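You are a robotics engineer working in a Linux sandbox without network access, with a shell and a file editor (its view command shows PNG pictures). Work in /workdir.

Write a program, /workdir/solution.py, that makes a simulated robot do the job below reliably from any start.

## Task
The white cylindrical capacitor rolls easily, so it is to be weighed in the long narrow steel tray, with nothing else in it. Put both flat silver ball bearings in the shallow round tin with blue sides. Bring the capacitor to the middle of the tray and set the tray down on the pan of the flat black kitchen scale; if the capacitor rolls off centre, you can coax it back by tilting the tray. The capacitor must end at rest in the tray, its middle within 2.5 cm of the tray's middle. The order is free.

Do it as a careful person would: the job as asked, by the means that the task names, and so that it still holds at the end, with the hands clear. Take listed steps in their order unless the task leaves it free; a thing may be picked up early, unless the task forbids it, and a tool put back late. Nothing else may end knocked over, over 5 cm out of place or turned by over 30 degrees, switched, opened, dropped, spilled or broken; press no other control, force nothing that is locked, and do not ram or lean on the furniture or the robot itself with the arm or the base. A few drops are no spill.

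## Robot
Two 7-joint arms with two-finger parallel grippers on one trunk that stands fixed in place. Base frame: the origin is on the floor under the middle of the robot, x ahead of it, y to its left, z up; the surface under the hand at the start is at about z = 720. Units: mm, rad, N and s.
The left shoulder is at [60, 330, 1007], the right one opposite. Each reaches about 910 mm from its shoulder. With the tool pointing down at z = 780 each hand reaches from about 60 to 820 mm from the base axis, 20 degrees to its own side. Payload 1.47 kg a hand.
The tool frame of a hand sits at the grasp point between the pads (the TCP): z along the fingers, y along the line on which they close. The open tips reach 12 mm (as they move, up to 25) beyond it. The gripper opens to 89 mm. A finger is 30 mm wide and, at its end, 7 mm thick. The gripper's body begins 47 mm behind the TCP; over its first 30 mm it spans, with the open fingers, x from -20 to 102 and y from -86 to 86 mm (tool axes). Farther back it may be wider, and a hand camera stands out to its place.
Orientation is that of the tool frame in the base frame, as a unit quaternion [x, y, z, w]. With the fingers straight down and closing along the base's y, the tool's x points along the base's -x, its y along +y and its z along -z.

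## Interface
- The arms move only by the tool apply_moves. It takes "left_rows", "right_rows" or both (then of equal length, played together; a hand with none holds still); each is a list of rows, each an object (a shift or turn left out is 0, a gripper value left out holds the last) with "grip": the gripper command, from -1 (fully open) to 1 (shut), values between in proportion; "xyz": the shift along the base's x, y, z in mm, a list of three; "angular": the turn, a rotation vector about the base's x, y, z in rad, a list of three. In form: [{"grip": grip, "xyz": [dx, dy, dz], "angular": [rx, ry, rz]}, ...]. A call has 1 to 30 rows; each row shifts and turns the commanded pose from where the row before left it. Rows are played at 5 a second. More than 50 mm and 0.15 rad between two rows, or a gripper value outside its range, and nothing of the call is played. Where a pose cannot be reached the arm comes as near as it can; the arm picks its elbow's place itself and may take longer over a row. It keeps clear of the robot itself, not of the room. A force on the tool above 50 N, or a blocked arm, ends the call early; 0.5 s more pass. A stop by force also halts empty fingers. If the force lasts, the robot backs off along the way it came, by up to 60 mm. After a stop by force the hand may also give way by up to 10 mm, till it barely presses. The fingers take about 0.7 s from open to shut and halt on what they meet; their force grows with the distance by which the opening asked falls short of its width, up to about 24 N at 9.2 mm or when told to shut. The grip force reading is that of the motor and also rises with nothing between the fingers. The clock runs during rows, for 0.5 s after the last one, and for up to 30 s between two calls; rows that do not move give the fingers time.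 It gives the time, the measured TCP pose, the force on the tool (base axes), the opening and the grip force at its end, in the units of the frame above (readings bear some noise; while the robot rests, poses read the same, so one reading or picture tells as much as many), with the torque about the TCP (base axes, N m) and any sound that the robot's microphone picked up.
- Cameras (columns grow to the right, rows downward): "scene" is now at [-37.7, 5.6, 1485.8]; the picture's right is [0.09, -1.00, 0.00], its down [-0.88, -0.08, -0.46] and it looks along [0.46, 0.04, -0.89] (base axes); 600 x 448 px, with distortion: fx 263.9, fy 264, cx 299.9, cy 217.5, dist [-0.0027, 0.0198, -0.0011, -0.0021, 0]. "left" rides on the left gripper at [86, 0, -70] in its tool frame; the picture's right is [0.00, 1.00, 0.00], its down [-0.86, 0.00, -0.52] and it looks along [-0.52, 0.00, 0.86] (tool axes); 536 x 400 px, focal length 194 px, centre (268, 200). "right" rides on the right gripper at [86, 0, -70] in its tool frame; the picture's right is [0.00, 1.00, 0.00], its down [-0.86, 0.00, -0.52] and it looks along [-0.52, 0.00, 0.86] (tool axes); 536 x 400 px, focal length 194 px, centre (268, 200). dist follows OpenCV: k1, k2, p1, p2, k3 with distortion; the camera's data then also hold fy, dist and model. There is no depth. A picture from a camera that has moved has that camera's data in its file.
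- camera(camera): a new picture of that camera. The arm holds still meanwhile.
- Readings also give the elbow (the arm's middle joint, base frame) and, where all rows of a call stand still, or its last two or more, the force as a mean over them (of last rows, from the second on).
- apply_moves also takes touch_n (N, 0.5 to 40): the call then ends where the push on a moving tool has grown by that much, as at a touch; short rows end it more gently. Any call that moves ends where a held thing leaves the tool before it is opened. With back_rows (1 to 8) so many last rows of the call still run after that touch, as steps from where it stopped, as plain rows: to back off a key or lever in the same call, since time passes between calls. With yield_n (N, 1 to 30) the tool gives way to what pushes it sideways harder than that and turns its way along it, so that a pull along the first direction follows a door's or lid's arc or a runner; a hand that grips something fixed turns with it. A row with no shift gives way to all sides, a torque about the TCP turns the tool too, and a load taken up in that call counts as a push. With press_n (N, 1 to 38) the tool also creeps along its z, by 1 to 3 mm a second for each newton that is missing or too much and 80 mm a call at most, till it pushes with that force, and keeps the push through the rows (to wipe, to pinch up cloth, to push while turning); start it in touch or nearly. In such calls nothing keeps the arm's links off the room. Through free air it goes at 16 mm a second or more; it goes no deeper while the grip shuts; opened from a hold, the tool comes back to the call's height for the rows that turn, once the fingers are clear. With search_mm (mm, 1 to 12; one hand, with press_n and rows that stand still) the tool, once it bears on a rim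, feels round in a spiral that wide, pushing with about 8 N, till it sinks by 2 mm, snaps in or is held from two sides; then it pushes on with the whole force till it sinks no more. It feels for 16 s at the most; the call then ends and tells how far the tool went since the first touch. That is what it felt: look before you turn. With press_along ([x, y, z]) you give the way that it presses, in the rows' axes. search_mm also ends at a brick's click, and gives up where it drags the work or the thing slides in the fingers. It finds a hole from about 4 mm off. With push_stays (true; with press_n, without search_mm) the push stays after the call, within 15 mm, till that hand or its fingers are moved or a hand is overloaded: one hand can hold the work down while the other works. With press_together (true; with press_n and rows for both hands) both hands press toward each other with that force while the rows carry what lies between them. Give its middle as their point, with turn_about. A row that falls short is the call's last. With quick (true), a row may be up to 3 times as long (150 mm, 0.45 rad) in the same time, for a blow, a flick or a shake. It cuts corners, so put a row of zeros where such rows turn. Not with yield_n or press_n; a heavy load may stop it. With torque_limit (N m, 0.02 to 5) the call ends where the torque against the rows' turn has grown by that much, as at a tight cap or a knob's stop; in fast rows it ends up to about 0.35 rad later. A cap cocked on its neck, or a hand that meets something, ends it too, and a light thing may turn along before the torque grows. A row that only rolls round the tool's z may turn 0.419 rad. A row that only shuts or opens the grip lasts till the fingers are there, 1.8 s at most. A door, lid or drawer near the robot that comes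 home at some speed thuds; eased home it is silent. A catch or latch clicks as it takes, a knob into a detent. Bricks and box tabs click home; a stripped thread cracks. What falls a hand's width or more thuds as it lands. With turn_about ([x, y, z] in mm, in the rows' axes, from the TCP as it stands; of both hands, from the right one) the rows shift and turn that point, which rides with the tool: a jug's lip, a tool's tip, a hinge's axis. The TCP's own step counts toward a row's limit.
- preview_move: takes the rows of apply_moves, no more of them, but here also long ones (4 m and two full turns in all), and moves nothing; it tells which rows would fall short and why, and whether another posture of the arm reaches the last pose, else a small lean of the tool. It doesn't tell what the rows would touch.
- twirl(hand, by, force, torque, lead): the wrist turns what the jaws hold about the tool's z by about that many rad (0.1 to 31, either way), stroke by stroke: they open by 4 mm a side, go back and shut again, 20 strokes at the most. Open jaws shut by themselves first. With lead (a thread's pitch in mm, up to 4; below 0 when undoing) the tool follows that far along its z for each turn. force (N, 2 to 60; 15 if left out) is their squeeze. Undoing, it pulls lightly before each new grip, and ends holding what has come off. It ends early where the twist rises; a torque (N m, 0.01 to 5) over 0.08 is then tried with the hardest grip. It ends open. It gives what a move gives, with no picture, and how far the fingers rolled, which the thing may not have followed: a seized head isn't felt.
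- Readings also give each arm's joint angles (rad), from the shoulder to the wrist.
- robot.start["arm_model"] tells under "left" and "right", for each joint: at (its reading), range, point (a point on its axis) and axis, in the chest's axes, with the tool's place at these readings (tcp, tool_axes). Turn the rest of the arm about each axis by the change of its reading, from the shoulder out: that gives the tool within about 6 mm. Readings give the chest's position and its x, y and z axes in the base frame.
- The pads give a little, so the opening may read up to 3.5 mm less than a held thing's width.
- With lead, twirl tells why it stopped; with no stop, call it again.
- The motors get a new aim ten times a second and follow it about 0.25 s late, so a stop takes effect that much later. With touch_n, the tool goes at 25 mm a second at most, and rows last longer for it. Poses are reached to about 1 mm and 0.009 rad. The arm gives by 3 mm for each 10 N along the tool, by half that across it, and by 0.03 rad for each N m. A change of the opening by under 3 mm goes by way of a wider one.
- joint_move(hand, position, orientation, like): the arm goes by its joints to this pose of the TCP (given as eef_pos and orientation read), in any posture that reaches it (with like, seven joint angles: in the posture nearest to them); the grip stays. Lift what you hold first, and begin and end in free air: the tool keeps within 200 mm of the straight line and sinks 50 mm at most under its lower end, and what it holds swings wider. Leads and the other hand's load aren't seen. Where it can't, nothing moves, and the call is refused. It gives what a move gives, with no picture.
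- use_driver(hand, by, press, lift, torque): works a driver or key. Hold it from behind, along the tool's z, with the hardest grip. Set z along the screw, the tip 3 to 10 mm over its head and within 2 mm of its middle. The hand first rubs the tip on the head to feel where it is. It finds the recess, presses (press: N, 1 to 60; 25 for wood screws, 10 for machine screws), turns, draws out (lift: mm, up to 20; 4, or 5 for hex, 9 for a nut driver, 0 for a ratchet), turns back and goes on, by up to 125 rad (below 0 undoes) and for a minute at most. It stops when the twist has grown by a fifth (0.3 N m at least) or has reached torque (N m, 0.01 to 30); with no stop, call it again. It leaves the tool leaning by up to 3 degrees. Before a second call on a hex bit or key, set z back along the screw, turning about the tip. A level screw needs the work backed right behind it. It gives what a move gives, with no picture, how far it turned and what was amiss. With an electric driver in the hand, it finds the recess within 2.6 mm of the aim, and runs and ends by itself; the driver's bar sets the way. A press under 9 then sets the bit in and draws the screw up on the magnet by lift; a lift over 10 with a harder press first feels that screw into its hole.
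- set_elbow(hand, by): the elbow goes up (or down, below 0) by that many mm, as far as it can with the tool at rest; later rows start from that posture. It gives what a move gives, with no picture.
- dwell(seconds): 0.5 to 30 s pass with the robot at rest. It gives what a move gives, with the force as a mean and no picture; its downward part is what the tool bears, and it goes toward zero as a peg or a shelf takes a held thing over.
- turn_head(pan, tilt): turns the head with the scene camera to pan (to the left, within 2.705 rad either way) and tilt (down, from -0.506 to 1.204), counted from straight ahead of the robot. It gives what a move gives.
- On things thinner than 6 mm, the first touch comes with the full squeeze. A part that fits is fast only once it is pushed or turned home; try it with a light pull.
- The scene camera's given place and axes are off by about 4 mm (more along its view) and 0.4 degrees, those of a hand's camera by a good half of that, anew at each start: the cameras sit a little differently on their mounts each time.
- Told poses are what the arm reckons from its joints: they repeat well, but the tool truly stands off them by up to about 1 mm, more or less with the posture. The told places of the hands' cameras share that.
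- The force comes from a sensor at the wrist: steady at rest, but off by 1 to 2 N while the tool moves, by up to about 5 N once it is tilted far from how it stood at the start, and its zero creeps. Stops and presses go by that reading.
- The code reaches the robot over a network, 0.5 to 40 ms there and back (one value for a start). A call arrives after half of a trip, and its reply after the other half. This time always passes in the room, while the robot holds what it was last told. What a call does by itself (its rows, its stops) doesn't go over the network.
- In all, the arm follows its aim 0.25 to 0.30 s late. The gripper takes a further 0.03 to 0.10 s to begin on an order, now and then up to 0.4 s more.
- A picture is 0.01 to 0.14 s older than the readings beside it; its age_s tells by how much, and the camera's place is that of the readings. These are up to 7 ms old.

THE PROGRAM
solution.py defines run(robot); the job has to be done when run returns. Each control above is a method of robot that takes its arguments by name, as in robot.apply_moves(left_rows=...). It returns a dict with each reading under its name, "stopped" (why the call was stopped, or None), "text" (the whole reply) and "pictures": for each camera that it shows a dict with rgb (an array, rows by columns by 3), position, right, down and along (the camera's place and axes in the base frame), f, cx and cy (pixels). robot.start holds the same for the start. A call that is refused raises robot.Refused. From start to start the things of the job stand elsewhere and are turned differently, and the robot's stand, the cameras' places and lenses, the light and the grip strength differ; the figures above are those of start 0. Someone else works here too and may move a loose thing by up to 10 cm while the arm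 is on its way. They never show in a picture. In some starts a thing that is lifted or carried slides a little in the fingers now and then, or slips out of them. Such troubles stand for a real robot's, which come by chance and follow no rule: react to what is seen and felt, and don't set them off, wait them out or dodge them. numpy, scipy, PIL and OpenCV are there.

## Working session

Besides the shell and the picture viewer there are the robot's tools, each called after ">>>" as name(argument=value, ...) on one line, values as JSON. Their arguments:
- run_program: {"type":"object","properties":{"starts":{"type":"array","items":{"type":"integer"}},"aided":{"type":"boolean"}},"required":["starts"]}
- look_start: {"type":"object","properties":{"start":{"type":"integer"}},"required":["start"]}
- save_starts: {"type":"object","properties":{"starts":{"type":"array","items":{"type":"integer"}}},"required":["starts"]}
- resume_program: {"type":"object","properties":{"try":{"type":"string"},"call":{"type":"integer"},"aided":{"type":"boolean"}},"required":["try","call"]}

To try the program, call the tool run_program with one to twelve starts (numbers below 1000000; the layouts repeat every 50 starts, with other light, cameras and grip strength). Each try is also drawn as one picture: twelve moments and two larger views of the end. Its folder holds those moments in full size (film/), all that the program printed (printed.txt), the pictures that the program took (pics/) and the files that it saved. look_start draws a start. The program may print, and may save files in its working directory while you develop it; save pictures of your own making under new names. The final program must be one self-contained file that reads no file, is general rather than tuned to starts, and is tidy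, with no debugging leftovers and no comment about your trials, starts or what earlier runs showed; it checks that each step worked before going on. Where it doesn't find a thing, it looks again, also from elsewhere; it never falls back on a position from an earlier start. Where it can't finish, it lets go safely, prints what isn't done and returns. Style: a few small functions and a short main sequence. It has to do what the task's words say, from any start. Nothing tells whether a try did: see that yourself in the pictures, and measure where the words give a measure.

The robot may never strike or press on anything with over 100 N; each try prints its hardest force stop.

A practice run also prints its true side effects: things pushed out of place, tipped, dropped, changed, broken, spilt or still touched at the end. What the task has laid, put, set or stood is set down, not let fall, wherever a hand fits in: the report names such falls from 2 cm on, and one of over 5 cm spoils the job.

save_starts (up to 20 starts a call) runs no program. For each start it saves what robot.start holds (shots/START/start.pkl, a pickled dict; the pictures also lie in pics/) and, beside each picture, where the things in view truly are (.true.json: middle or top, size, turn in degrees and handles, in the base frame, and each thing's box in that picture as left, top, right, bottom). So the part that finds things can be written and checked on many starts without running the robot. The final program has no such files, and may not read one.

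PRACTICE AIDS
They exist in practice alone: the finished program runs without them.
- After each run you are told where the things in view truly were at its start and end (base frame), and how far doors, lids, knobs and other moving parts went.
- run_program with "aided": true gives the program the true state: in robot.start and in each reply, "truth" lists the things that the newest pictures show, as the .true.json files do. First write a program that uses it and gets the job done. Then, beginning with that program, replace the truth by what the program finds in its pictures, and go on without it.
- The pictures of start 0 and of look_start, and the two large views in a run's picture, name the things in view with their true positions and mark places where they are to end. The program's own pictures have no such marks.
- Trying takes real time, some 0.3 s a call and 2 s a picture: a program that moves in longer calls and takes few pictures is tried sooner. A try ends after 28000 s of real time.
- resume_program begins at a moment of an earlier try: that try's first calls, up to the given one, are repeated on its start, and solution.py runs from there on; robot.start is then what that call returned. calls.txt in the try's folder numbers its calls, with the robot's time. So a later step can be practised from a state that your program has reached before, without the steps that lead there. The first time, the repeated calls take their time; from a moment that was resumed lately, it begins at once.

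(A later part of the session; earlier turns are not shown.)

View /workdir/v/a.png

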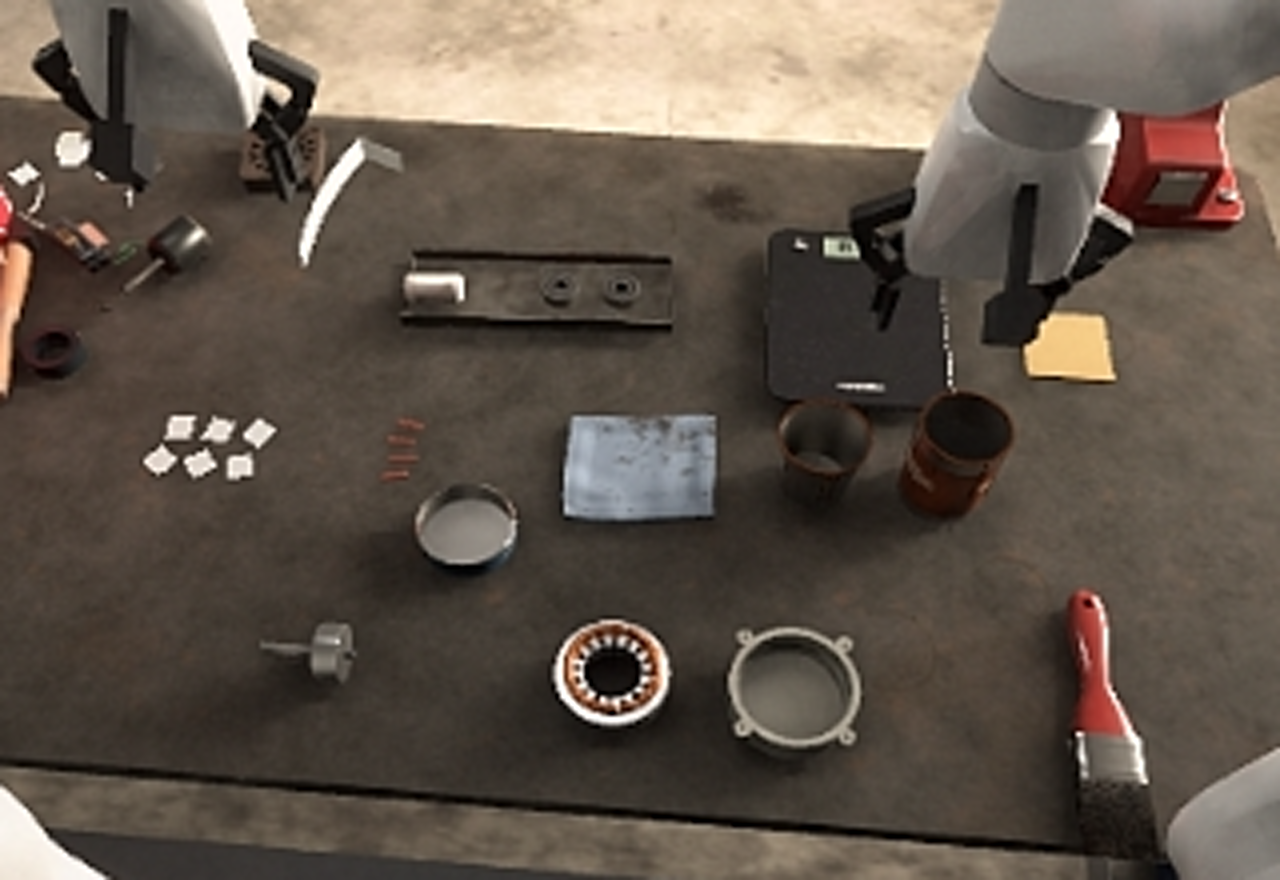

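View /workdir/v/b.png

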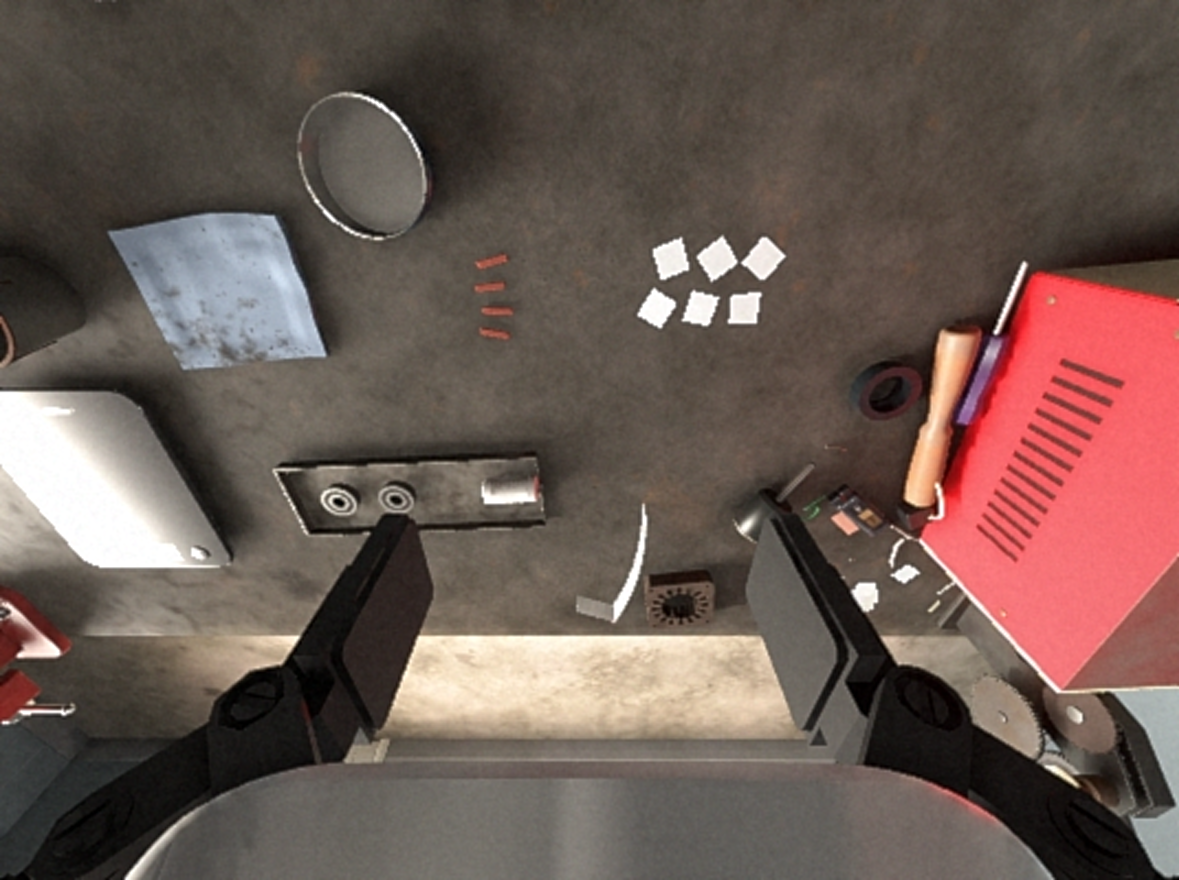

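View /workdir/v/c.png

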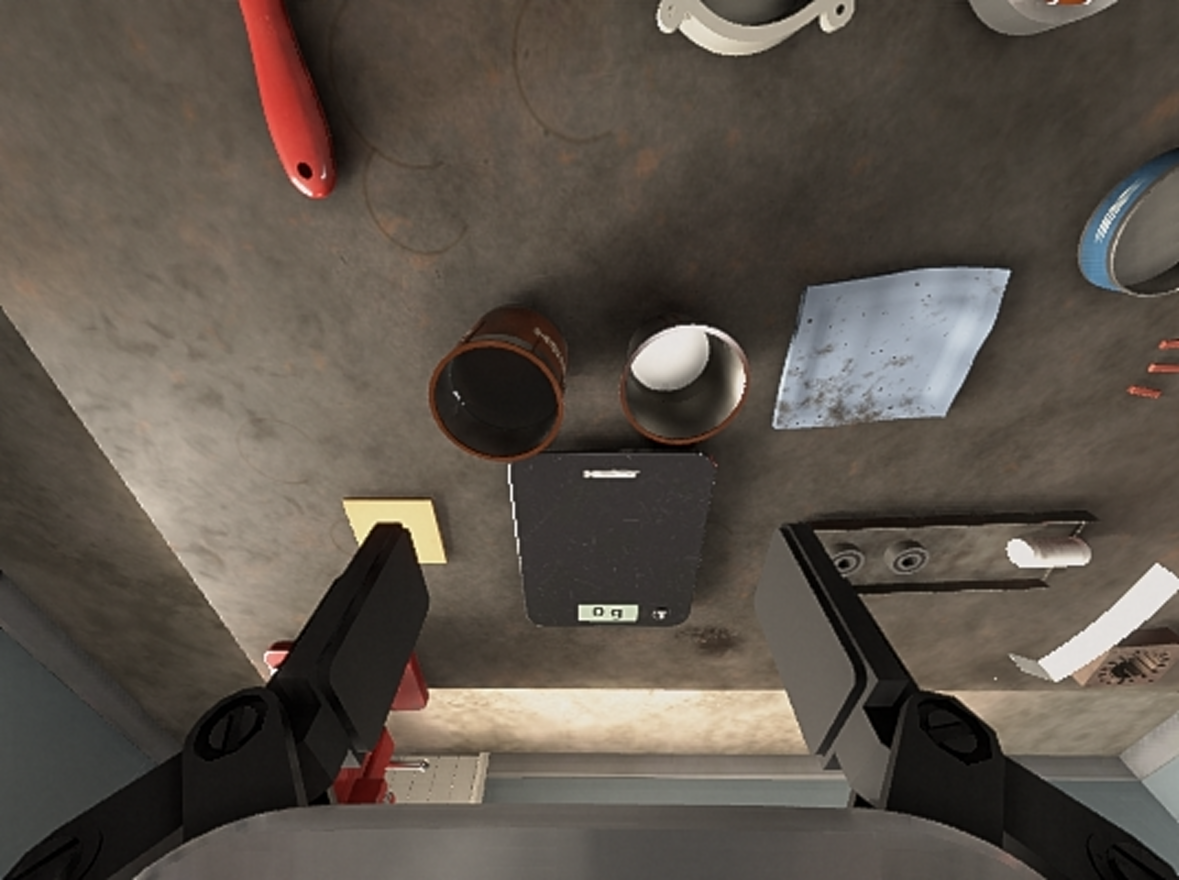

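```bash
cd /workdir; cat > mont.py <<'E'
import cv2,numpy as np,sys
def mont(ims,cols,dst,labels=None):
    h=max(i.shape[0] for i in ims); w=max(i.shape[1] for i in ims)
    rows=(len(ims)+cols-1)//cols
    out=np.zeros((rows*h,cols*w,3),np.uint8)
    for k,i in enumerate(ims):
        if i.ndim==2: i=cv2.cvtColor(i,cv2.COLOR_GRAY2BGR)
        i=i.copy()
        if labels: cv2.putText(i,str(labels[k]),(4,16),0,0.5,(0,255,255),1)
        out[k//cols*h:k//cols*h+i.shape[0],k%cols*w:k%cols*w+i.shape[1]]=i
    cv2.imwrite(dst,out)
E
python3 -c "
from mont import *
S=[1,2,3,4,5,6,7,8,9,10,13,16]
mont([cv2.imread(f'shots/{s}/pics/000_scene.png')[40:340,50:550] for s in S],3,'v/a.png',S)
mont([cv2.imread(f'shots/{s}/pics/000_left.png')[:300] for s in S],3,'v/b.png',S)
"
```

```text
(no output)
```

View /workdir/v/a.png

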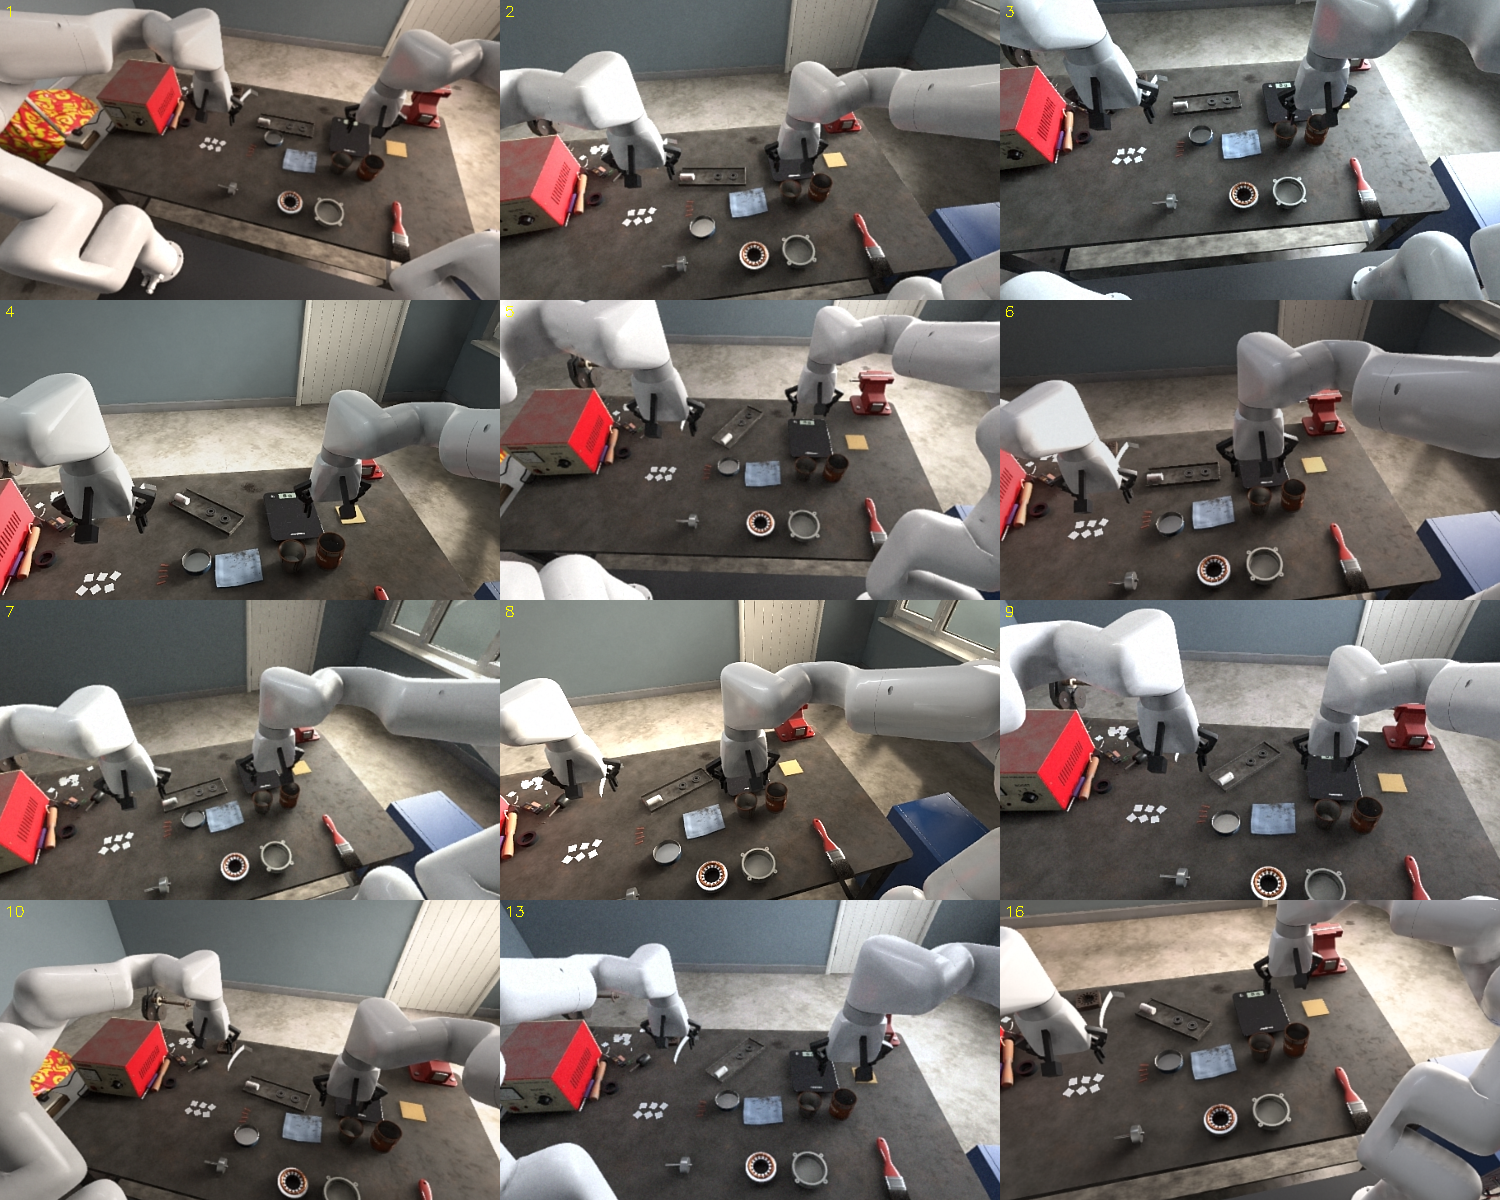

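View /workdir/v/b.png

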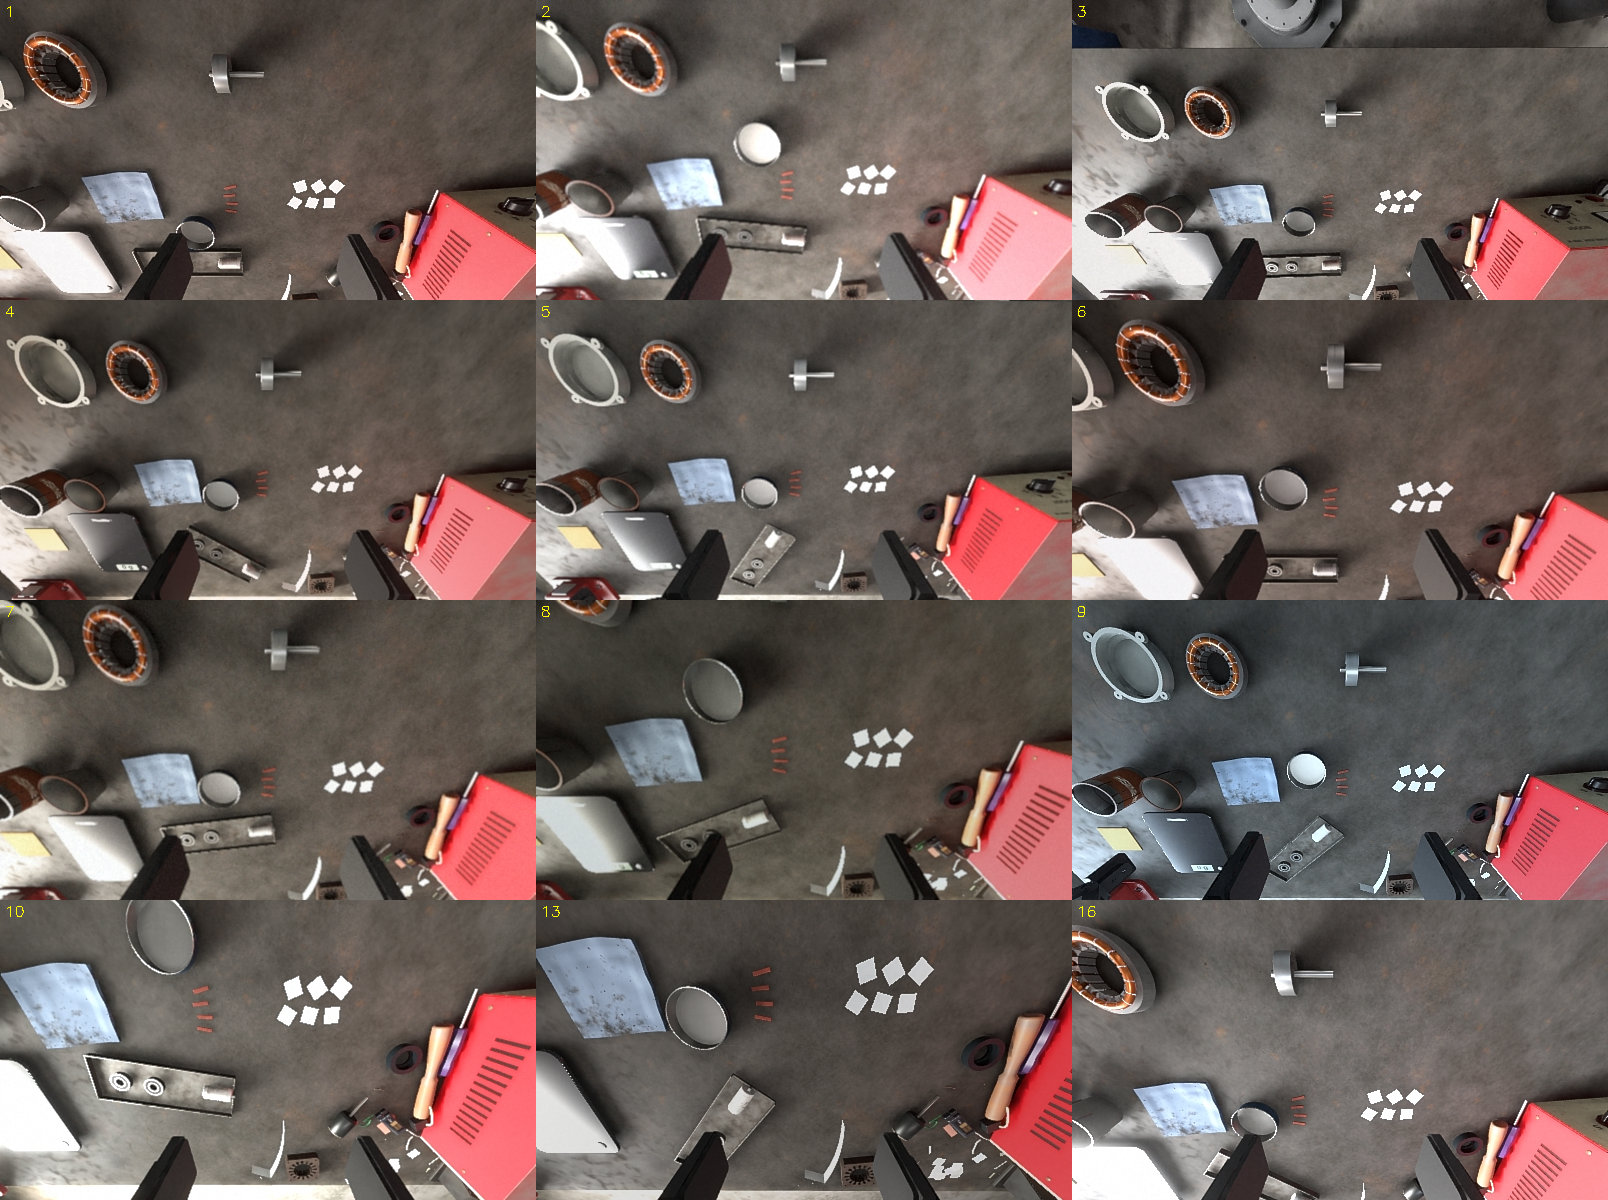

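```bash
cd /workdir; cat > kin.py <<'E'
import numpy as np,pickle
from scipy.spatial.transform import Rotation as Ro
from scipy.optimize import least_squares
st=pickle.load(open('/workdir/shots/0/start.pkl','rb'))
M=st['arm_model']; CH=np.array(st['chest position'])
def fk(h,q,pts=False):
    m=M[h]; R=np.eye(3); t=np.zeros(3); P=[]
    for i in range(7):
        a=np.array(m['axis'][i]); p=np.array(m['point'][i]); P.append(R@p+t+CH)
        Ri=Ro.from_rotvec(a/np.linalg.norm(a)*(q[i]-m['at'][i])).as_matrix()
        t=R@(p-Ri@p)+t; R=R@Ri
    o=(R@np.array(m['tcp'])+t+CH, R@np.array(m['tool_axes']).T)
    return o+(P,) if pts else o
def ik(h,p,R,q0=None):
    m=M[h]; lo,hi=np.array(m['range']).T
    q0=np.array(m['at']) if q0 is None else q0
    def f(q):
        a,B=fk(h,q)
        return np.r_[a-p,200*Ro.from_matrix(B@R.T).as_rotvec(),0.01*(q-q0)]
    r=least_squares(f,np.clip(q0,lo+1e-3,hi-1e-3),bounds=(lo,hi))
    return r.x,np.linalg.norm(r.fun[:6])
def pose(az,lean):
    # camera on the far side, fingers leaning toward azimuth az
    return (Ro.from_euler('z',az)*Ro.from_euler('y',-lean)*Ro.from_euler('x',np.pi)).as_matrix()
if __name__=='__main__':
    for h in M:
        P=np.array(M[h]['point']); print(h,np.linalg.norm(np.diff(P,axis=0),axis=1),np.linalg.norm(P[6]-M[h]['tcp']))
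    q0=np.array(M['left']['at']); q0[6]+=np.pi
    for z in (740,800,860):
      for lean in (0,5,10,15,20,25,30,35,40,45,55):
        az=np.radians(-20); lo,hi=600,950
        for _ in range(8):
            d=(lo+hi)/2
            q,e=ik('left',np.array([60+d*np.cos(az),330+d*np.sin(az),z]),pose(az,np.radians(lean)),q0)
            if e<0.3: lo=d; qq=q
            else: hi=d
        print(z,lean,round(lo),qq.round(2))
E
python3 kin.py
```

```text
left [  0.         292.9786511   52.57413813 351.08167141   0.
 123.25477678] 149.80016688909262
right [  0.         292.97783193  52.53884277 351.0618464    0.
 123.32676109] 149.80003337783342
740 0 707 [ 3.05 -1.61 -1.57  0.8  -1.6   1.55  0.36]
740 5 727 [ 3.05 -1.6  -1.61  0.8  -1.6   1.44  0.37]
740 10 748 [ 3.05 -1.64 -1.56  0.8  -1.69  1.37  0.37]
740 15 765 [ 3.05 -1.59 -1.73  0.8  -1.57  1.2   0.39]
740 20 783 [ 3.05 -1.62 -1.69  0.8  -1.65  1.12  0.4 ]
740 25 800 [ 3.05 -1.68 -1.6   0.79 -1.79  1.06  0.41]
740 30 813 [ 3.05 -1.67 -1.69  0.78 -1.77  0.93  0.44]
740 35 826 [ 3.05 -1.71 -1.67  0.77 -1.86  0.84  0.46]
740 40 835 [ 3.05 -1.72 -1.71  0.76 -1.9   0.72  0.51]
740 45 843 [ 3.05 -1.78 -1.63  0.75 -2.05  0.65  0.54]
740 55 852 [ 3.05 -1.87 -1.55  0.71 -2.33  0.48  0.66]
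800 0 705 [ 3.05 -1.47 -1.64  0.8  -1.45  1.59  0.36]
800 5 727 [ 3.05 -1.51 -1.57  0.8  -1.56  1.53  0.36]
800 10 748 [ 3.05 -1.5  -1.65  0.8  -1.52  1.4   0.37]
800 15 767 [ 3.05 -1.47 -1.75  0.81 -1.47  1.26  0.38]
800 20 786 [ 3.05 -1.52 -1.69  0.8  -1.58  1.2   0.39]
800 25 804 [ 3.05 -1.6  -1.55  0.79 -1.77  1.16  0.39]
800 30 819 [ 3.05 -1.58 -1.67  0.79 -1.72  1.01  0.42]
800 35 832 [ 3.05 -1.61 -1.66  0.78 -1.79  0.91  0.44]
800 40 845 [ 3.05 -1.7  -1.52  0.78 -1.98  0.87  0.45]
800 45 853 [ 3.05 -1.65 -1.7   0.77 -1.9   0.7   0.53]
800 55 865 [ 3.05 -1.77 -1.57  0.74 -2.21  0.55  0.62]
860 0 698 [ 3.05 -1.31 -1.77  0.81 -1.25  1.6   0.35]
860 5 722 [ 3.05 -1.41 -1.58  0.79 -1.48  1.6   0.36]
860 10 744 [ 3.05 -1.43 -1.58  0.79 -1.53  1.5   0.36]
860 15 764 [ 3.05 -1.44 -1.58  0.79 -1.56  1.41  0.36]
860 20 783 [ 3.05 -1.4  -1.73  0.8  -1.47  1.25  0.37]
860 25 802 [ 3.05 -1.5  -1.56  0.79 -1.69  1.22  0.38]
860 30 819 [ 3.05 -1.47 -1.68  0.8  -1.62  1.07  0.4 ]
860 35 834 [ 3.05 -1.5  -1.69  0.79 -1.68  0.97  0.43]
860 40 847 [ 3.05 -1.58 -1.56  0.78 -1.86  0.92  0.44]
860 45 858 [ 3.05 -1.6  -1.59  0.78 -1.91  0.81  0.48]
860 55 873 [ 3.05 -1.66 -1.58  0.75 -2.09  0.61  0.58]
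```

```bash
cd /workdir; python3 -c "
import pickle,numpy as np
for s in range(30):
    st=pickle.load(open(f'shots/{s}/start.pkl','rb'))
    p=st['pictures']
    print(s,st['left_joint angles'],st['right_joint angles'],st['left_orientation'],st['right_orientation'],p['scene']['f'],p['left']['f'],p['left']['rgb'].shape,'dist' in p['left'], p['scene']['position'])
"
```

```text
0 [1.819, -0.705, -1.414, 1.862, -0.7, 1.447, -2.587] [-1.115, 0.337, 1.543, 2.032, -0.375, 1.127, -2.55] [0.0, 1.0, 0.0, 0.001] [0.0, 1.0, 0.0, 0.0] 263.9 194.3 (400, 536, 3) False [ -37.7    5.6 1485.8]
1 [1.489, -0.572, -1.103, 2.155, -0.525, 1.306, -2.531] [-0.876, 0.74, 1.482, 1.77, -0.756, 1.365, -2.377] [-0.001, 1.0, 0.0, 0.001] [-0.002, 1.0, 0.0, 0.0] 228.9 194.3 (400, 536, 3) False [ -33.3   18.8 1492.7]
2 [0.686, -0.269, -0.253, 2.135, -0.072, 1.269, -2.679] [1.384, -0.239, -1.009, 2.157, -0.223, 1.124, -2.656] [0.0, 1.0, 0.001, 0.0] [-0.001, 1.0, 0.0, 0.0] 258.0 194.3 (400, 536, 3) False [ -23.9  -10.  1502.6]
3 [0.649, -0.396, -0.272, 2.138, -0.105, 1.388, -2.724] [1.415, -0.51, -0.871, 2.201, -0.396, 1.309, -2.421] [-0.001, 1.0, -0.001, 0.0] [0.001, 1.0, 0.0, -0.001] 275.3 194.3 (400, 536, 3) False [ -33.    -6.7 1490.6]
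4 [0.661, -0.36, -0.267, 2.117, -0.096, 1.375, -2.71] [1.421, -0.218, -1.143, 2.089, -0.218, 1.152, -2.765] [0.0, 1.0, 0.0, 0.0] [0.0, 1.0, 0.0, 0.001] 321.9 194.3 (400, 536, 3) False [ -15.9   -8.4 1516.6]
5 [0.922, -0.401, -0.475, 2.11, -0.182, 1.396, -2.63] [-0.367, 0.457, 0.822, 1.588, -0.349, 1.248, -2.627] [0.0, 1.0, 0.0, -0.001] [0.0, 1.0, 0.0, 0.0] 251.4 194.3 (400, 536, 3) False [ -29.2    2.  1494.6]
6 [1.51, -0.524, -1.159, 2.199, -0.51, 1.216, -2.543] [0.471, -0.075, 0.068, 1.913, 0.003, 1.3, -2.606] [0.0, 1.0, 0.0, 0.0] [-0.001, 1.0, 0.0, 0.001] 298.3 194.3 (400, 536, 3) False [ -21.4  -11.1 1506.7]
7 [0.737, -0.164, -0.246, 2.066, -0.04, 1.234, -2.632] [1.391, -0.562, -0.841, 2.189, -0.417, 1.368, -2.417] [-0.002, 1.0, 0.0, -0.001] [0.001, 1.0, 0.0, 0.0] 242.6 194.3 (400, 536, 3) False [ -23.7  -22.2 1506.7]
8 [2.133, -0.712, -1.567, 1.78, -0.721, 1.414, -2.436] [1.454, -0.288, -0.883, 2.051, -0.23, 1.285, -2.482] [-0.001, 1.0, -0.001, 0.0] [0.0, 1.0, 0.001, 0.0] 280.2 194.3 (400, 536, 3) False [ -22.4  -22.8 1509.2]
9 [0.682, -0.3, -0.257, 2.089, -0.079, 1.346, -2.686] [-0.316, 0.202, 0.747, 1.869, -0.152, 1.127, -2.655] [0.0, 1.0, 0.002, -0.001] [0.0, 1.0, 0.0, 0.0] 314.6 194.3 (400, 536, 3) False [ -21.7    5.9 1505.2]
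10 [2.075, -0.6, -1.695, 1.735, -0.609, 1.365, -2.646] [0.452, -0.068, 0.072, 2.073, 0.005, 1.136, -2.621] [0.0, 1.0, 0.0, 0.0] [0.0, 1.0, 0.0, 0.0] 258.1 194.3 (400, 536, 3) False [ -22.4   20.7 1508.3]
11 [1.351, -0.471, -1.009, 2.145, -0.412, 1.285, -2.623] [1.463, -0.469, -0.866, 2.07, -0.358, 1.401, -2.424] [0.0, 1.0, 0.0, 0.001] [0.0, 1.0, 0.0, 0.0] 251.9 194.3 (400, 536, 3) False [ -27.6   -6.9 1496.9]
12 [1.267, -0.494, -0.864, 2.135, -0.377, 1.358, -2.594] [1.445, -0.396, -0.881, 2.121, -0.316, 1.297, -2.45] [0.0, 1.0, 0.0, 0.0] [-0.001, 1.0, -0.001, -0.001] 295.1 194.3 (400, 536, 3) False [ -34.6    5.1 1488.8]
13 [-0.539, 0.386, 0.822, 1.702, -0.302, 1.187, -2.779] [1.415, -0.541, -0.827, 2.103, -0.394, 1.436, -2.421] [-0.001, 1.0, 0.0, 0.0] [0.0, 1.0, -0.001, 0.0] 277.4 194.3 (400, 536, 3) False [ -22.5    2.3 1503.7]
14 [0.703, -0.208, -0.23, 2.035, -0.049, 1.309, -2.653] [0.972, -0.182, -0.452, 1.974, -0.082, 1.333, -2.597] [0.001, 1.0, 0.0, 0.0] [0.0, 1.0, 0.0, 0.0] 230.4 194.3 (400, 536, 3) False [ -19.1   22.7 1515.6]
15 [1.251, -0.564, -0.826, 2.182, -0.412, 1.382, -2.55] [1.45, -0.372, -0.89, 2.121, -0.298, 1.274, -2.456] [-0.001, 1.0, 0.0, 0.0] [0.001, 1.0, 0.001, -0.001] 276.8 194.3 (400, 536, 3) False [ -33.7  -12.5 1490.7]
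16 [1.471, -0.543, -1.154, 2.248, -0.534, 1.189, -2.546] [-0.869, 0.761, 1.426, 1.646, -0.763, 1.415, -2.494] [0.0, 1.0, 0.0, 0.0] [-0.001, 1.0, 0.0, 0.0] 313.4 194.3 (400, 536, 3) False [ -30.1  -14.4 1495.1]
17 [1.035, -0.417, -0.639, 2.08, -0.25, 1.407, -2.662] [-0.899, 0.752, 1.445, 1.583, -0.749, 1.477, -2.555] [-0.001, 1.0, 0.0, 0.001] [-0.001, 1.0, 0.0, 0.0] 299.5 194.3 (400, 536, 3) False [ -25.7  -17.7 1501.8]
18 [0.62, -0.485, -0.291, 2.244, -0.138, 1.365, -2.754] [0.972, -0.195, -0.457, 1.983, -0.087, 1.333, -2.597] [0.0, 1.0, 0.0, 0.0] [0.0, 1.0, 0.0, 0.0] 302.8 194.3 (400, 536, 3) False [ -30.7   14.9 1494.6]
19 [0.682, -0.302, -0.262, 2.138, -0.08, 1.297, -2.688] [1.419, -0.49, -0.871, 2.182, -0.379, 1.311, -2.426] [0.0, 1.0, 0.0, 0.0] [0.001, 1.0, 0.002, -0.001] 274.5 194.3 (400, 536, 3) False [ -37.5   12.3 1486.8]
20 [0.672, -0.335, -0.272, 2.18, -0.091, 1.286, -2.7] [0.747, -0.138, -0.234, 1.96, -0.033, 1.316, -2.618] [-0.001, 1.0, 0.0, 0.0] [0.0, 1.0, 0.0, 0.0] 250.2 194.3 (400, 536, 3) False [ -37.8   -9.7 1486.2]
21 [0.688, -0.241, -0.244, 2.142, -0.059, 1.234, -2.669] [0.935, -0.176, -0.433, 2.091, -0.077, 1.213, -2.606] [-0.001, 1.0, -0.001, 0.0] [0.0, 1.0, 0.0, -0.001] 240.3 194.3 (400, 536, 3) False [ -36.5  -11.6 1487.7]
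22 [0.789, -0.173, -0.295, 2.03, -0.051, 1.276, -2.628] [1.459, -0.635, -1.019, 2.246, -0.55, 1.307, -2.445] [0.0, 1.0, -0.001, 0.0] [-0.003, 1.0, 0.001, 0.0] 265.4 194.3 (400, 536, 3) False [ -14.    -4.5 1520.8]
23 [0.553, -0.428, -0.319, 2.222, -0.134, 1.328, -2.848] [0.321, 0.014, 0.084, 2.009, -0.003, 1.117, -2.737] [-0.001, 1.0, -0.001, 0.001] [-0.001, 1.0, -0.001, 0.001] 270.0 194.3 (400, 536, 3) False [ -24.9   20.  1504.1]
24 [0.675, -0.332, -0.269, 2.149, -0.089, 1.316, -2.697] [1.449, -0.386, -0.88, 2.101, -0.305, 1.306, -2.454] [-0.001, 1.0, 0.0, 0.0] [-0.001, 1.0, 0.0, 0.0] 305.6 194.3 (400, 536, 3) False [ -24.2   14.9 1503.4]
25 [-0.475, 0.272, 0.672, 1.712, -0.182, 1.218, -2.902] [1.435, -0.515, -0.843, 2.091, -0.382, 1.422, -2.421] [0.001, 1.0, 0.001, 0.001] [0.0, 1.0, 0.0, 0.001] 233.6 194.3 (400, 536, 3) False [ -13.8   -7.1 1521.3]
26 [-0.524, 0.463, 0.885, 1.637, -0.377, 1.222, -2.7] [0.288, -0.026, 0.059, 2.049, 0.002, 1.119, -2.796] [-0.001, 1.0, 0.0, 0.0] [0.0, 1.0, 0.0, 0.0] 265.4 194.3 (400, 536, 3) False [ -22.2  -17.1 1507.2]
27 [0.644, -0.419, -0.279, 2.171, -0.115, 1.375, -2.731] [1.447, -0.394, -0.881, 2.115, -0.314, 1.299, -2.449] [-0.001, 1.0, 0.0, 0.0] [0.0, 1.0, 0.0, 0.0] 255.9 194.3 (400, 536, 3) False [ -23.4   -1.9 1502.4]
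28 [0.705, -0.194, -0.222, 2.018, -0.045, 1.311, -2.644] [1.34, -0.658, -0.78, 2.178, -0.447, 1.477, -2.419] [0.001, 1.0, 0.0, 0.002] [0.0, 1.0, 0.0, 0.0] 289.7 194.3 (400, 536, 3) False [ -34.3   -0.  1488.9]
29 [0.682, -0.278, -0.255, 2.169, -0.073, 1.243, -2.683] [0.955, -0.188, -0.447, 2.039, -0.084, 1.272, -2.601] [0.001, 1.0, 0.0, 0.0] [0.0, 1.0, 0.0, 0.0] 259.8 194.3 (400, 536, 3) False [ -20.4   18.1 1510.6]
```

```bash
cd /workdir; cat > base.py <<'E'
import numpy as np, cv2, pickle
from scipy.spatial.transform import Rotation as Ro
SH={'left':np.array([60.,330]),'right':np.array([60.,-330])}
def pose(az,lean):
    return Ro.from_euler('z',az)*Ro.from_euler('y',-lean)*Ro.from_euler('x',np.pi)
class Bot:
    def __init__(s,robot):
        s.r=robot; s.st=robot.start; s.shots=[]; s.truth=robot.start.get('truth')
    def upd(s,rep):
        s.st=rep
        if rep.get('stopped'): print('STOP',rep['stopped'])
        return rep
    def p(s,h): return np.array(s.st[h+'_eef_pos'])
    def R(s,h): return Ro.from_quat(s.st[h+'_orientation'])
    def go(s,goals,grip=None,step=30,turn=0.12,**kw):
        d={}
        for h,(p,R) in goals.items():
            d[h]=((np.array(p,float)-s.p(h)) if p is not None else np.zeros(3),(R*s.R(h).inv()).as_rotvec() if R is not None else np.zeros(3))
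        n=max(1,*[int(np.ceil(max(np.linalg.norm(a)/step,np.linalg.norm(b)/turn))) for a,b in d.values()])
        left=n
        while left>0:
            k=min(30,left); left-=k
            rows={h+'_rows':[dict(xyz=(a/n).tolist(),angular=(b/n).tolist(),**({} if grip is None else {'grip':grip})) for _ in range(k)] for h,(a,b) in d.items()}
            s.upd(s.r.apply_moves(**rows,**kw))
            if s.st['stopped']: break
        return s.st
    def grip(s,hs,g):
        return s.upd(s.r.apply_moves(**{h+'_rows':[{'grip':g}] for h in hs}))
    def look(s,c,tag=''):
        rep=s.r.camera(camera=c)
        pic=dict(rep['pictures'][c]); pic['tag']=tag; pic['cam']=c; pic['truth']=rep.get('truth'); pic['state']={k:v for k,v in s.st.items() if k not in('pictures','text','truth','arm_model')}
        s.shots.append(pic); pickle.dump(s.shots,open('shots.pkl','wb'))
        return pic
    def show(s,h,tag=''):
        st=s.st
        print(tag,h,'t',st['time_s'],st[h+'_eef_pos'],'rot',s.R(h).as_euler('xyz',degrees=True).round(1),'F',st[h+'_wrist_force'],'T',st[h+'_ft_torque'],'open',st[h+'_opening'],st[h+'_finger_force'],'q',st[h+'_joint angles'],'elb',st[h+'_elbow'])
def tr(truth,name,key='centre'):
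    if isinstance(truth,dict): truth=truth['things']
    return [t for t in truth if t['name']==name and key in t]
E
cat > e1.py <<'E'
def run(robot):
    b=Bot(robot)
    print(type(b.truth)); 
    rad=np.radians
    b.go({'left':([480,330,1000],pose(rad(-90),0)),'right':([480,-330,1000],pose(rad(90),0))})
    print(b.st['text']); print(b.st.keys(), b.st['pictures'].keys())
    b.go({'left':([450,380,1000],pose(rad(0),0)),'right':([450,-380,1000],pose(rad(0),0))})
    b.show('left');b.show('right')
    b.look('scene','parked')
    b.upd(robot.turn_head(pan=0,tilt=0.85)); b.look('scene','head')
    for p,az,lean in [([650,135,950],-20,25),([700,135,880],-20,25),([720,135,820],0,20),([730,85,790],-20,20),([720,220,790],0,20),([470,164,850],0,20),([450,164,790],0,0)]:
        b.go({'left':(p,pose(rad(az),rad(lean)))}); b.show('left',str(p)); b.look('left',str(p))
    # fingertip depth against opening
    b.go({'left':([440,280,790],pose(0,0))})
    for g in (-1,-0.5,0,0.3,0.6,0.9,1):
        b.grip(['left'],g); b.go({'left':([440,280,752],pose(0,0))})
        b.go({'left':([440,280,725],None)},step=1.5,touch_n=3); b.show('left',f'touch g={g}')
        b.go({'left':([440,280,765],None)})
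    b.go({'left':([440,280,900],None)},grip=-1)
    for p,az,lean in [([650,-170,950],10,20),([690,-170,860],0,10)]:
        b.go({'right':(p,pose(rad(az),rad(lean)))}); b.show('right',str(p)); b.look('right',str(p))
E
cat base.py e1.py > solution.py
```

```text
(no output)
```

>>> run_program(starts=[0], aided=true)

```text
start 0: the program ran to its end; ended at 62 s after 53 calls; force stops 0; side effects: none; picture: runs/003_start0/film.png
truly, at the start (base frame, mm): ball bearing middle [736.0, 115.0, 727.0], turned 93.0 degrees; shallow liner tin middle [449.0, 164.0, 731.0], turned 82.0 degrees; ball bearing middle [739.0, 55.0, 727.0], turned 93.0 degrees; new fan capacitor middle [721.0, 236.0, 734.0], turned 93.0 degrees; steel iron tray top [735.0, 135.0, 722.0], turned 93.0 degrees; steel iron tray middle [735.0, 135.0, 727.0], turned 93.0 degrees; kitchen scale pan top [702.0, -170.0, 738.0], turned 90.0 degrees; open varnish tin middle [535.0, -240.0, 763.0], turned 90.0 degrees; steel varnish cup middle [535.0, -130.0, 751.0], turned 90.0 degrees; insulation film square middle [545.0, 370.0, 720.0], its own corners [[550.0, 354.0, 720.0], [561.0, 374.0, 720.0], [540.0, 386.0, 720.0], [529.0, 366.0, 720.0]], 100% lying open; insulation film square middle [507.0, 378.0, 720.0], its own corners [[522.0, 372.0, 720.0], [514.0, 393.0, 720.0], [492.0, 385.0, 720.0], [500.0, 363.0, 720.0]], 100% lying open; fibre slot wedge middle [546.0, 239.0, 721.0], turned 88.0 degrees; fibre slot wedge middle [527.0, 235.0, 721.0], turned 96.0 degrees; fibre slot wedge middle [508.0, 239.0, 721.0], turned 104.0 degrees; fibre slot wedge middle [565.0, 235.0, 721.0], turned 80.0 degrees; insulation film square middle [545.0, 406.0, 720.0], its own corners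 [[554.0, 392.0, 720.0], [559.0, 415.0, 720.0], [536.0, 420.0, 720.0], [531.0, 398.0, 720.0]], 100% lying open
truly, at the end (base frame, mm): ball bearing middle [736.0, 115.0, 727.0], turned 93.0 degrees; shallow liner tin middle [449.0, 164.0, 731.0], turned 82.0 degrees; ball bearing middle [739.0, 55.0, 727.0], turned 93.0 degrees; new fan capacitor middle [721.0, 236.0, 734.0], turned 93.0 degrees; steel iron tray top [735.0, 135.0, 722.0], turned 93.0 degrees; steel iron tray middle [735.0, 135.0, 727.0], turned 93.0 degrees; kitchen scale pan top [702.0, -170.0, 738.0], turned 90.0 degrees; kitchen scale middle [720.0, -170.0, 729.0], turned 90.0 degrees; kitchen scale tare button middle [806.0, -115.0, 739.0], slid to -0.0 (shut 0.0, open 2.0); fibre slot wedge middle [508.0, 239.0, 721.0], turned 104.0 degrees; steel varnish cup middle [535.0, -130.0, 751.0], turned 90.0 degrees; open varnish tin middle [535.0, -240.0, 763.0], turned 90.0 degrees; fan rotor middle [320.0, 269.0, 743.0], turned 90.0 degrees; fibre slot wedge middle [527.0, 235.0, 721.0], turned 96.0 degrees; fibre slot wedge middle [546.0, 239.0, 721.0], turned 88.0 degrees; insulation film square middle [507.0, 378.0, 720.0], its own corners [[522.0, 372.0, 720.0], [514.0, 393.0, 720.0], [492.0, 385.0, 720.0], [500.0, 363.0, 720.0]], 100% lying open
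truly, parts that move: kitchen scale tare button slides from 0 (shut) to 2 (open) mm: -0 at the start, -0 to -0 on the way, -0 at the end
2.6 [440.5, 280.8, 739.5] rot [ 1.8e+02 -1.0e-01  0.0e+00] F [0.2, -0.1, 0.8] T [0.0, 0.03, 0.01] open 66.8 0.1 q [1.052, 0.361, -0.829, 2.527, 0.651, 0.445, -0.346] elb [161.2, 231.0, 1269.0]
STOP stopped in row 8 (left hand): the force on the tool changed by as much as was asked; the commanded pose now lies on the row's line, as far along as the tool got
touch g=0 left t 37.4 [439.9, 279.9, 743.7] rot [ 1.799e+02  1.000e-01 -0.000e+00] F [0.1, 0.1, 1.0] T [0.03, 0.02, 0.0] open 44.8 0.2 q [1.063, 0.342, -0.845, 2.532, 0.616, 0.454, -0.319] elb [158.0, 234.0, 1270.9]
STOP stopped in row 7 (left hand): the force on the tool changed by as much as was asked; the commanded pose now lies on the row's line, as far along as the tool got
touch g=0.3 left t 41.8 [440.0, 280.4, 744.9] rot [1.8e+02 1.0e-01 0.0e+00] F [0.0, 0.2, 0.1] T [-0.03, 0.0, 0.0] open 30.8 0.0 q [1.059, 0.335, -0.845, 2.532, 0.597, 0.452, -0.305] elb [158.2, 236.0, 1271.9]
STOP stopped in row 7 (left hand): the force on the tool changed by as much as was asked; the commanded pose now lies on the row's line, as far along as the tool got
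touch g=0.6 left t 46.1 [440.0, 279.6, 745.3] rot [1.8e+02 0.0e+00 1.0e-01] F [0.5, 0.2, 0.3] T [-0.01, 0.07, 0.0] open 18.0 0.0 q [1.054, 0.33, -0.84, 2.536, 0.588, 0.449, -0.297] elb [157.0, 238.0, 1273.1]
STOP stopped in row 7 (left hand): the force on the tool changed by as much as was asked; the commanded pose now lies on the row's line, as far along as the tool got
touch g=0.9 left t 50.6 [440.0, 279.9, 745.0] rot [1.8e+02 0.0e+00 1.0e-01] F [0.0, 0.1, 0.3] T [-0.01, 0.0, 0.0] open 4.0 0.0 q [1.044, 0.328, -0.829, 2.536, 0.585, 0.445, -0.295] elb [157.9, 239.0, 1273.0]
STOP stopped in row 8 (left hand): the force on the tool changed by as much as was asked; the commanded pose now lies on the row's line, as far along as the tool got
touch g=1 left t 55.5 [439.8, 280.3, 744.3] rot [180.    0.   -0.5] F [0.1, -0.1, -0.1] T [0.02, 0.01, 0.0] open 0.0 19.5 q [1.031, 0.326, -0.819, 2.538, 0.579, 0.442, -0.3] elb [157.9, 240.1, 1273.1]
[650, -170, 950] right t 60.4 [650.6, -170.9, 950.1] rot [-179.9  -20.     9.9] F [0.4, 0.3, -0.8] T [-0.04, -0.01, -0.03] open 88.8 0.1 q [-2.234, -0.333, 2.443, 1.874, 0.286, 0.674, -0.093] elb [169.0, -245.0, 1270.9]
[690, -170, 860] right t 61.8 [689.4, -170.0, 860.4] rot [180.  -10.1   0. ] F [0.4, 0.2, -0.3] T [-0.06, 0.03, -0.01] open 88.8 0.1 q [-2.403, -0.686, 2.531, 1.567, 0.436, 0.853, 0.005] elb [242.0, -205.0, 1207.0]
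```

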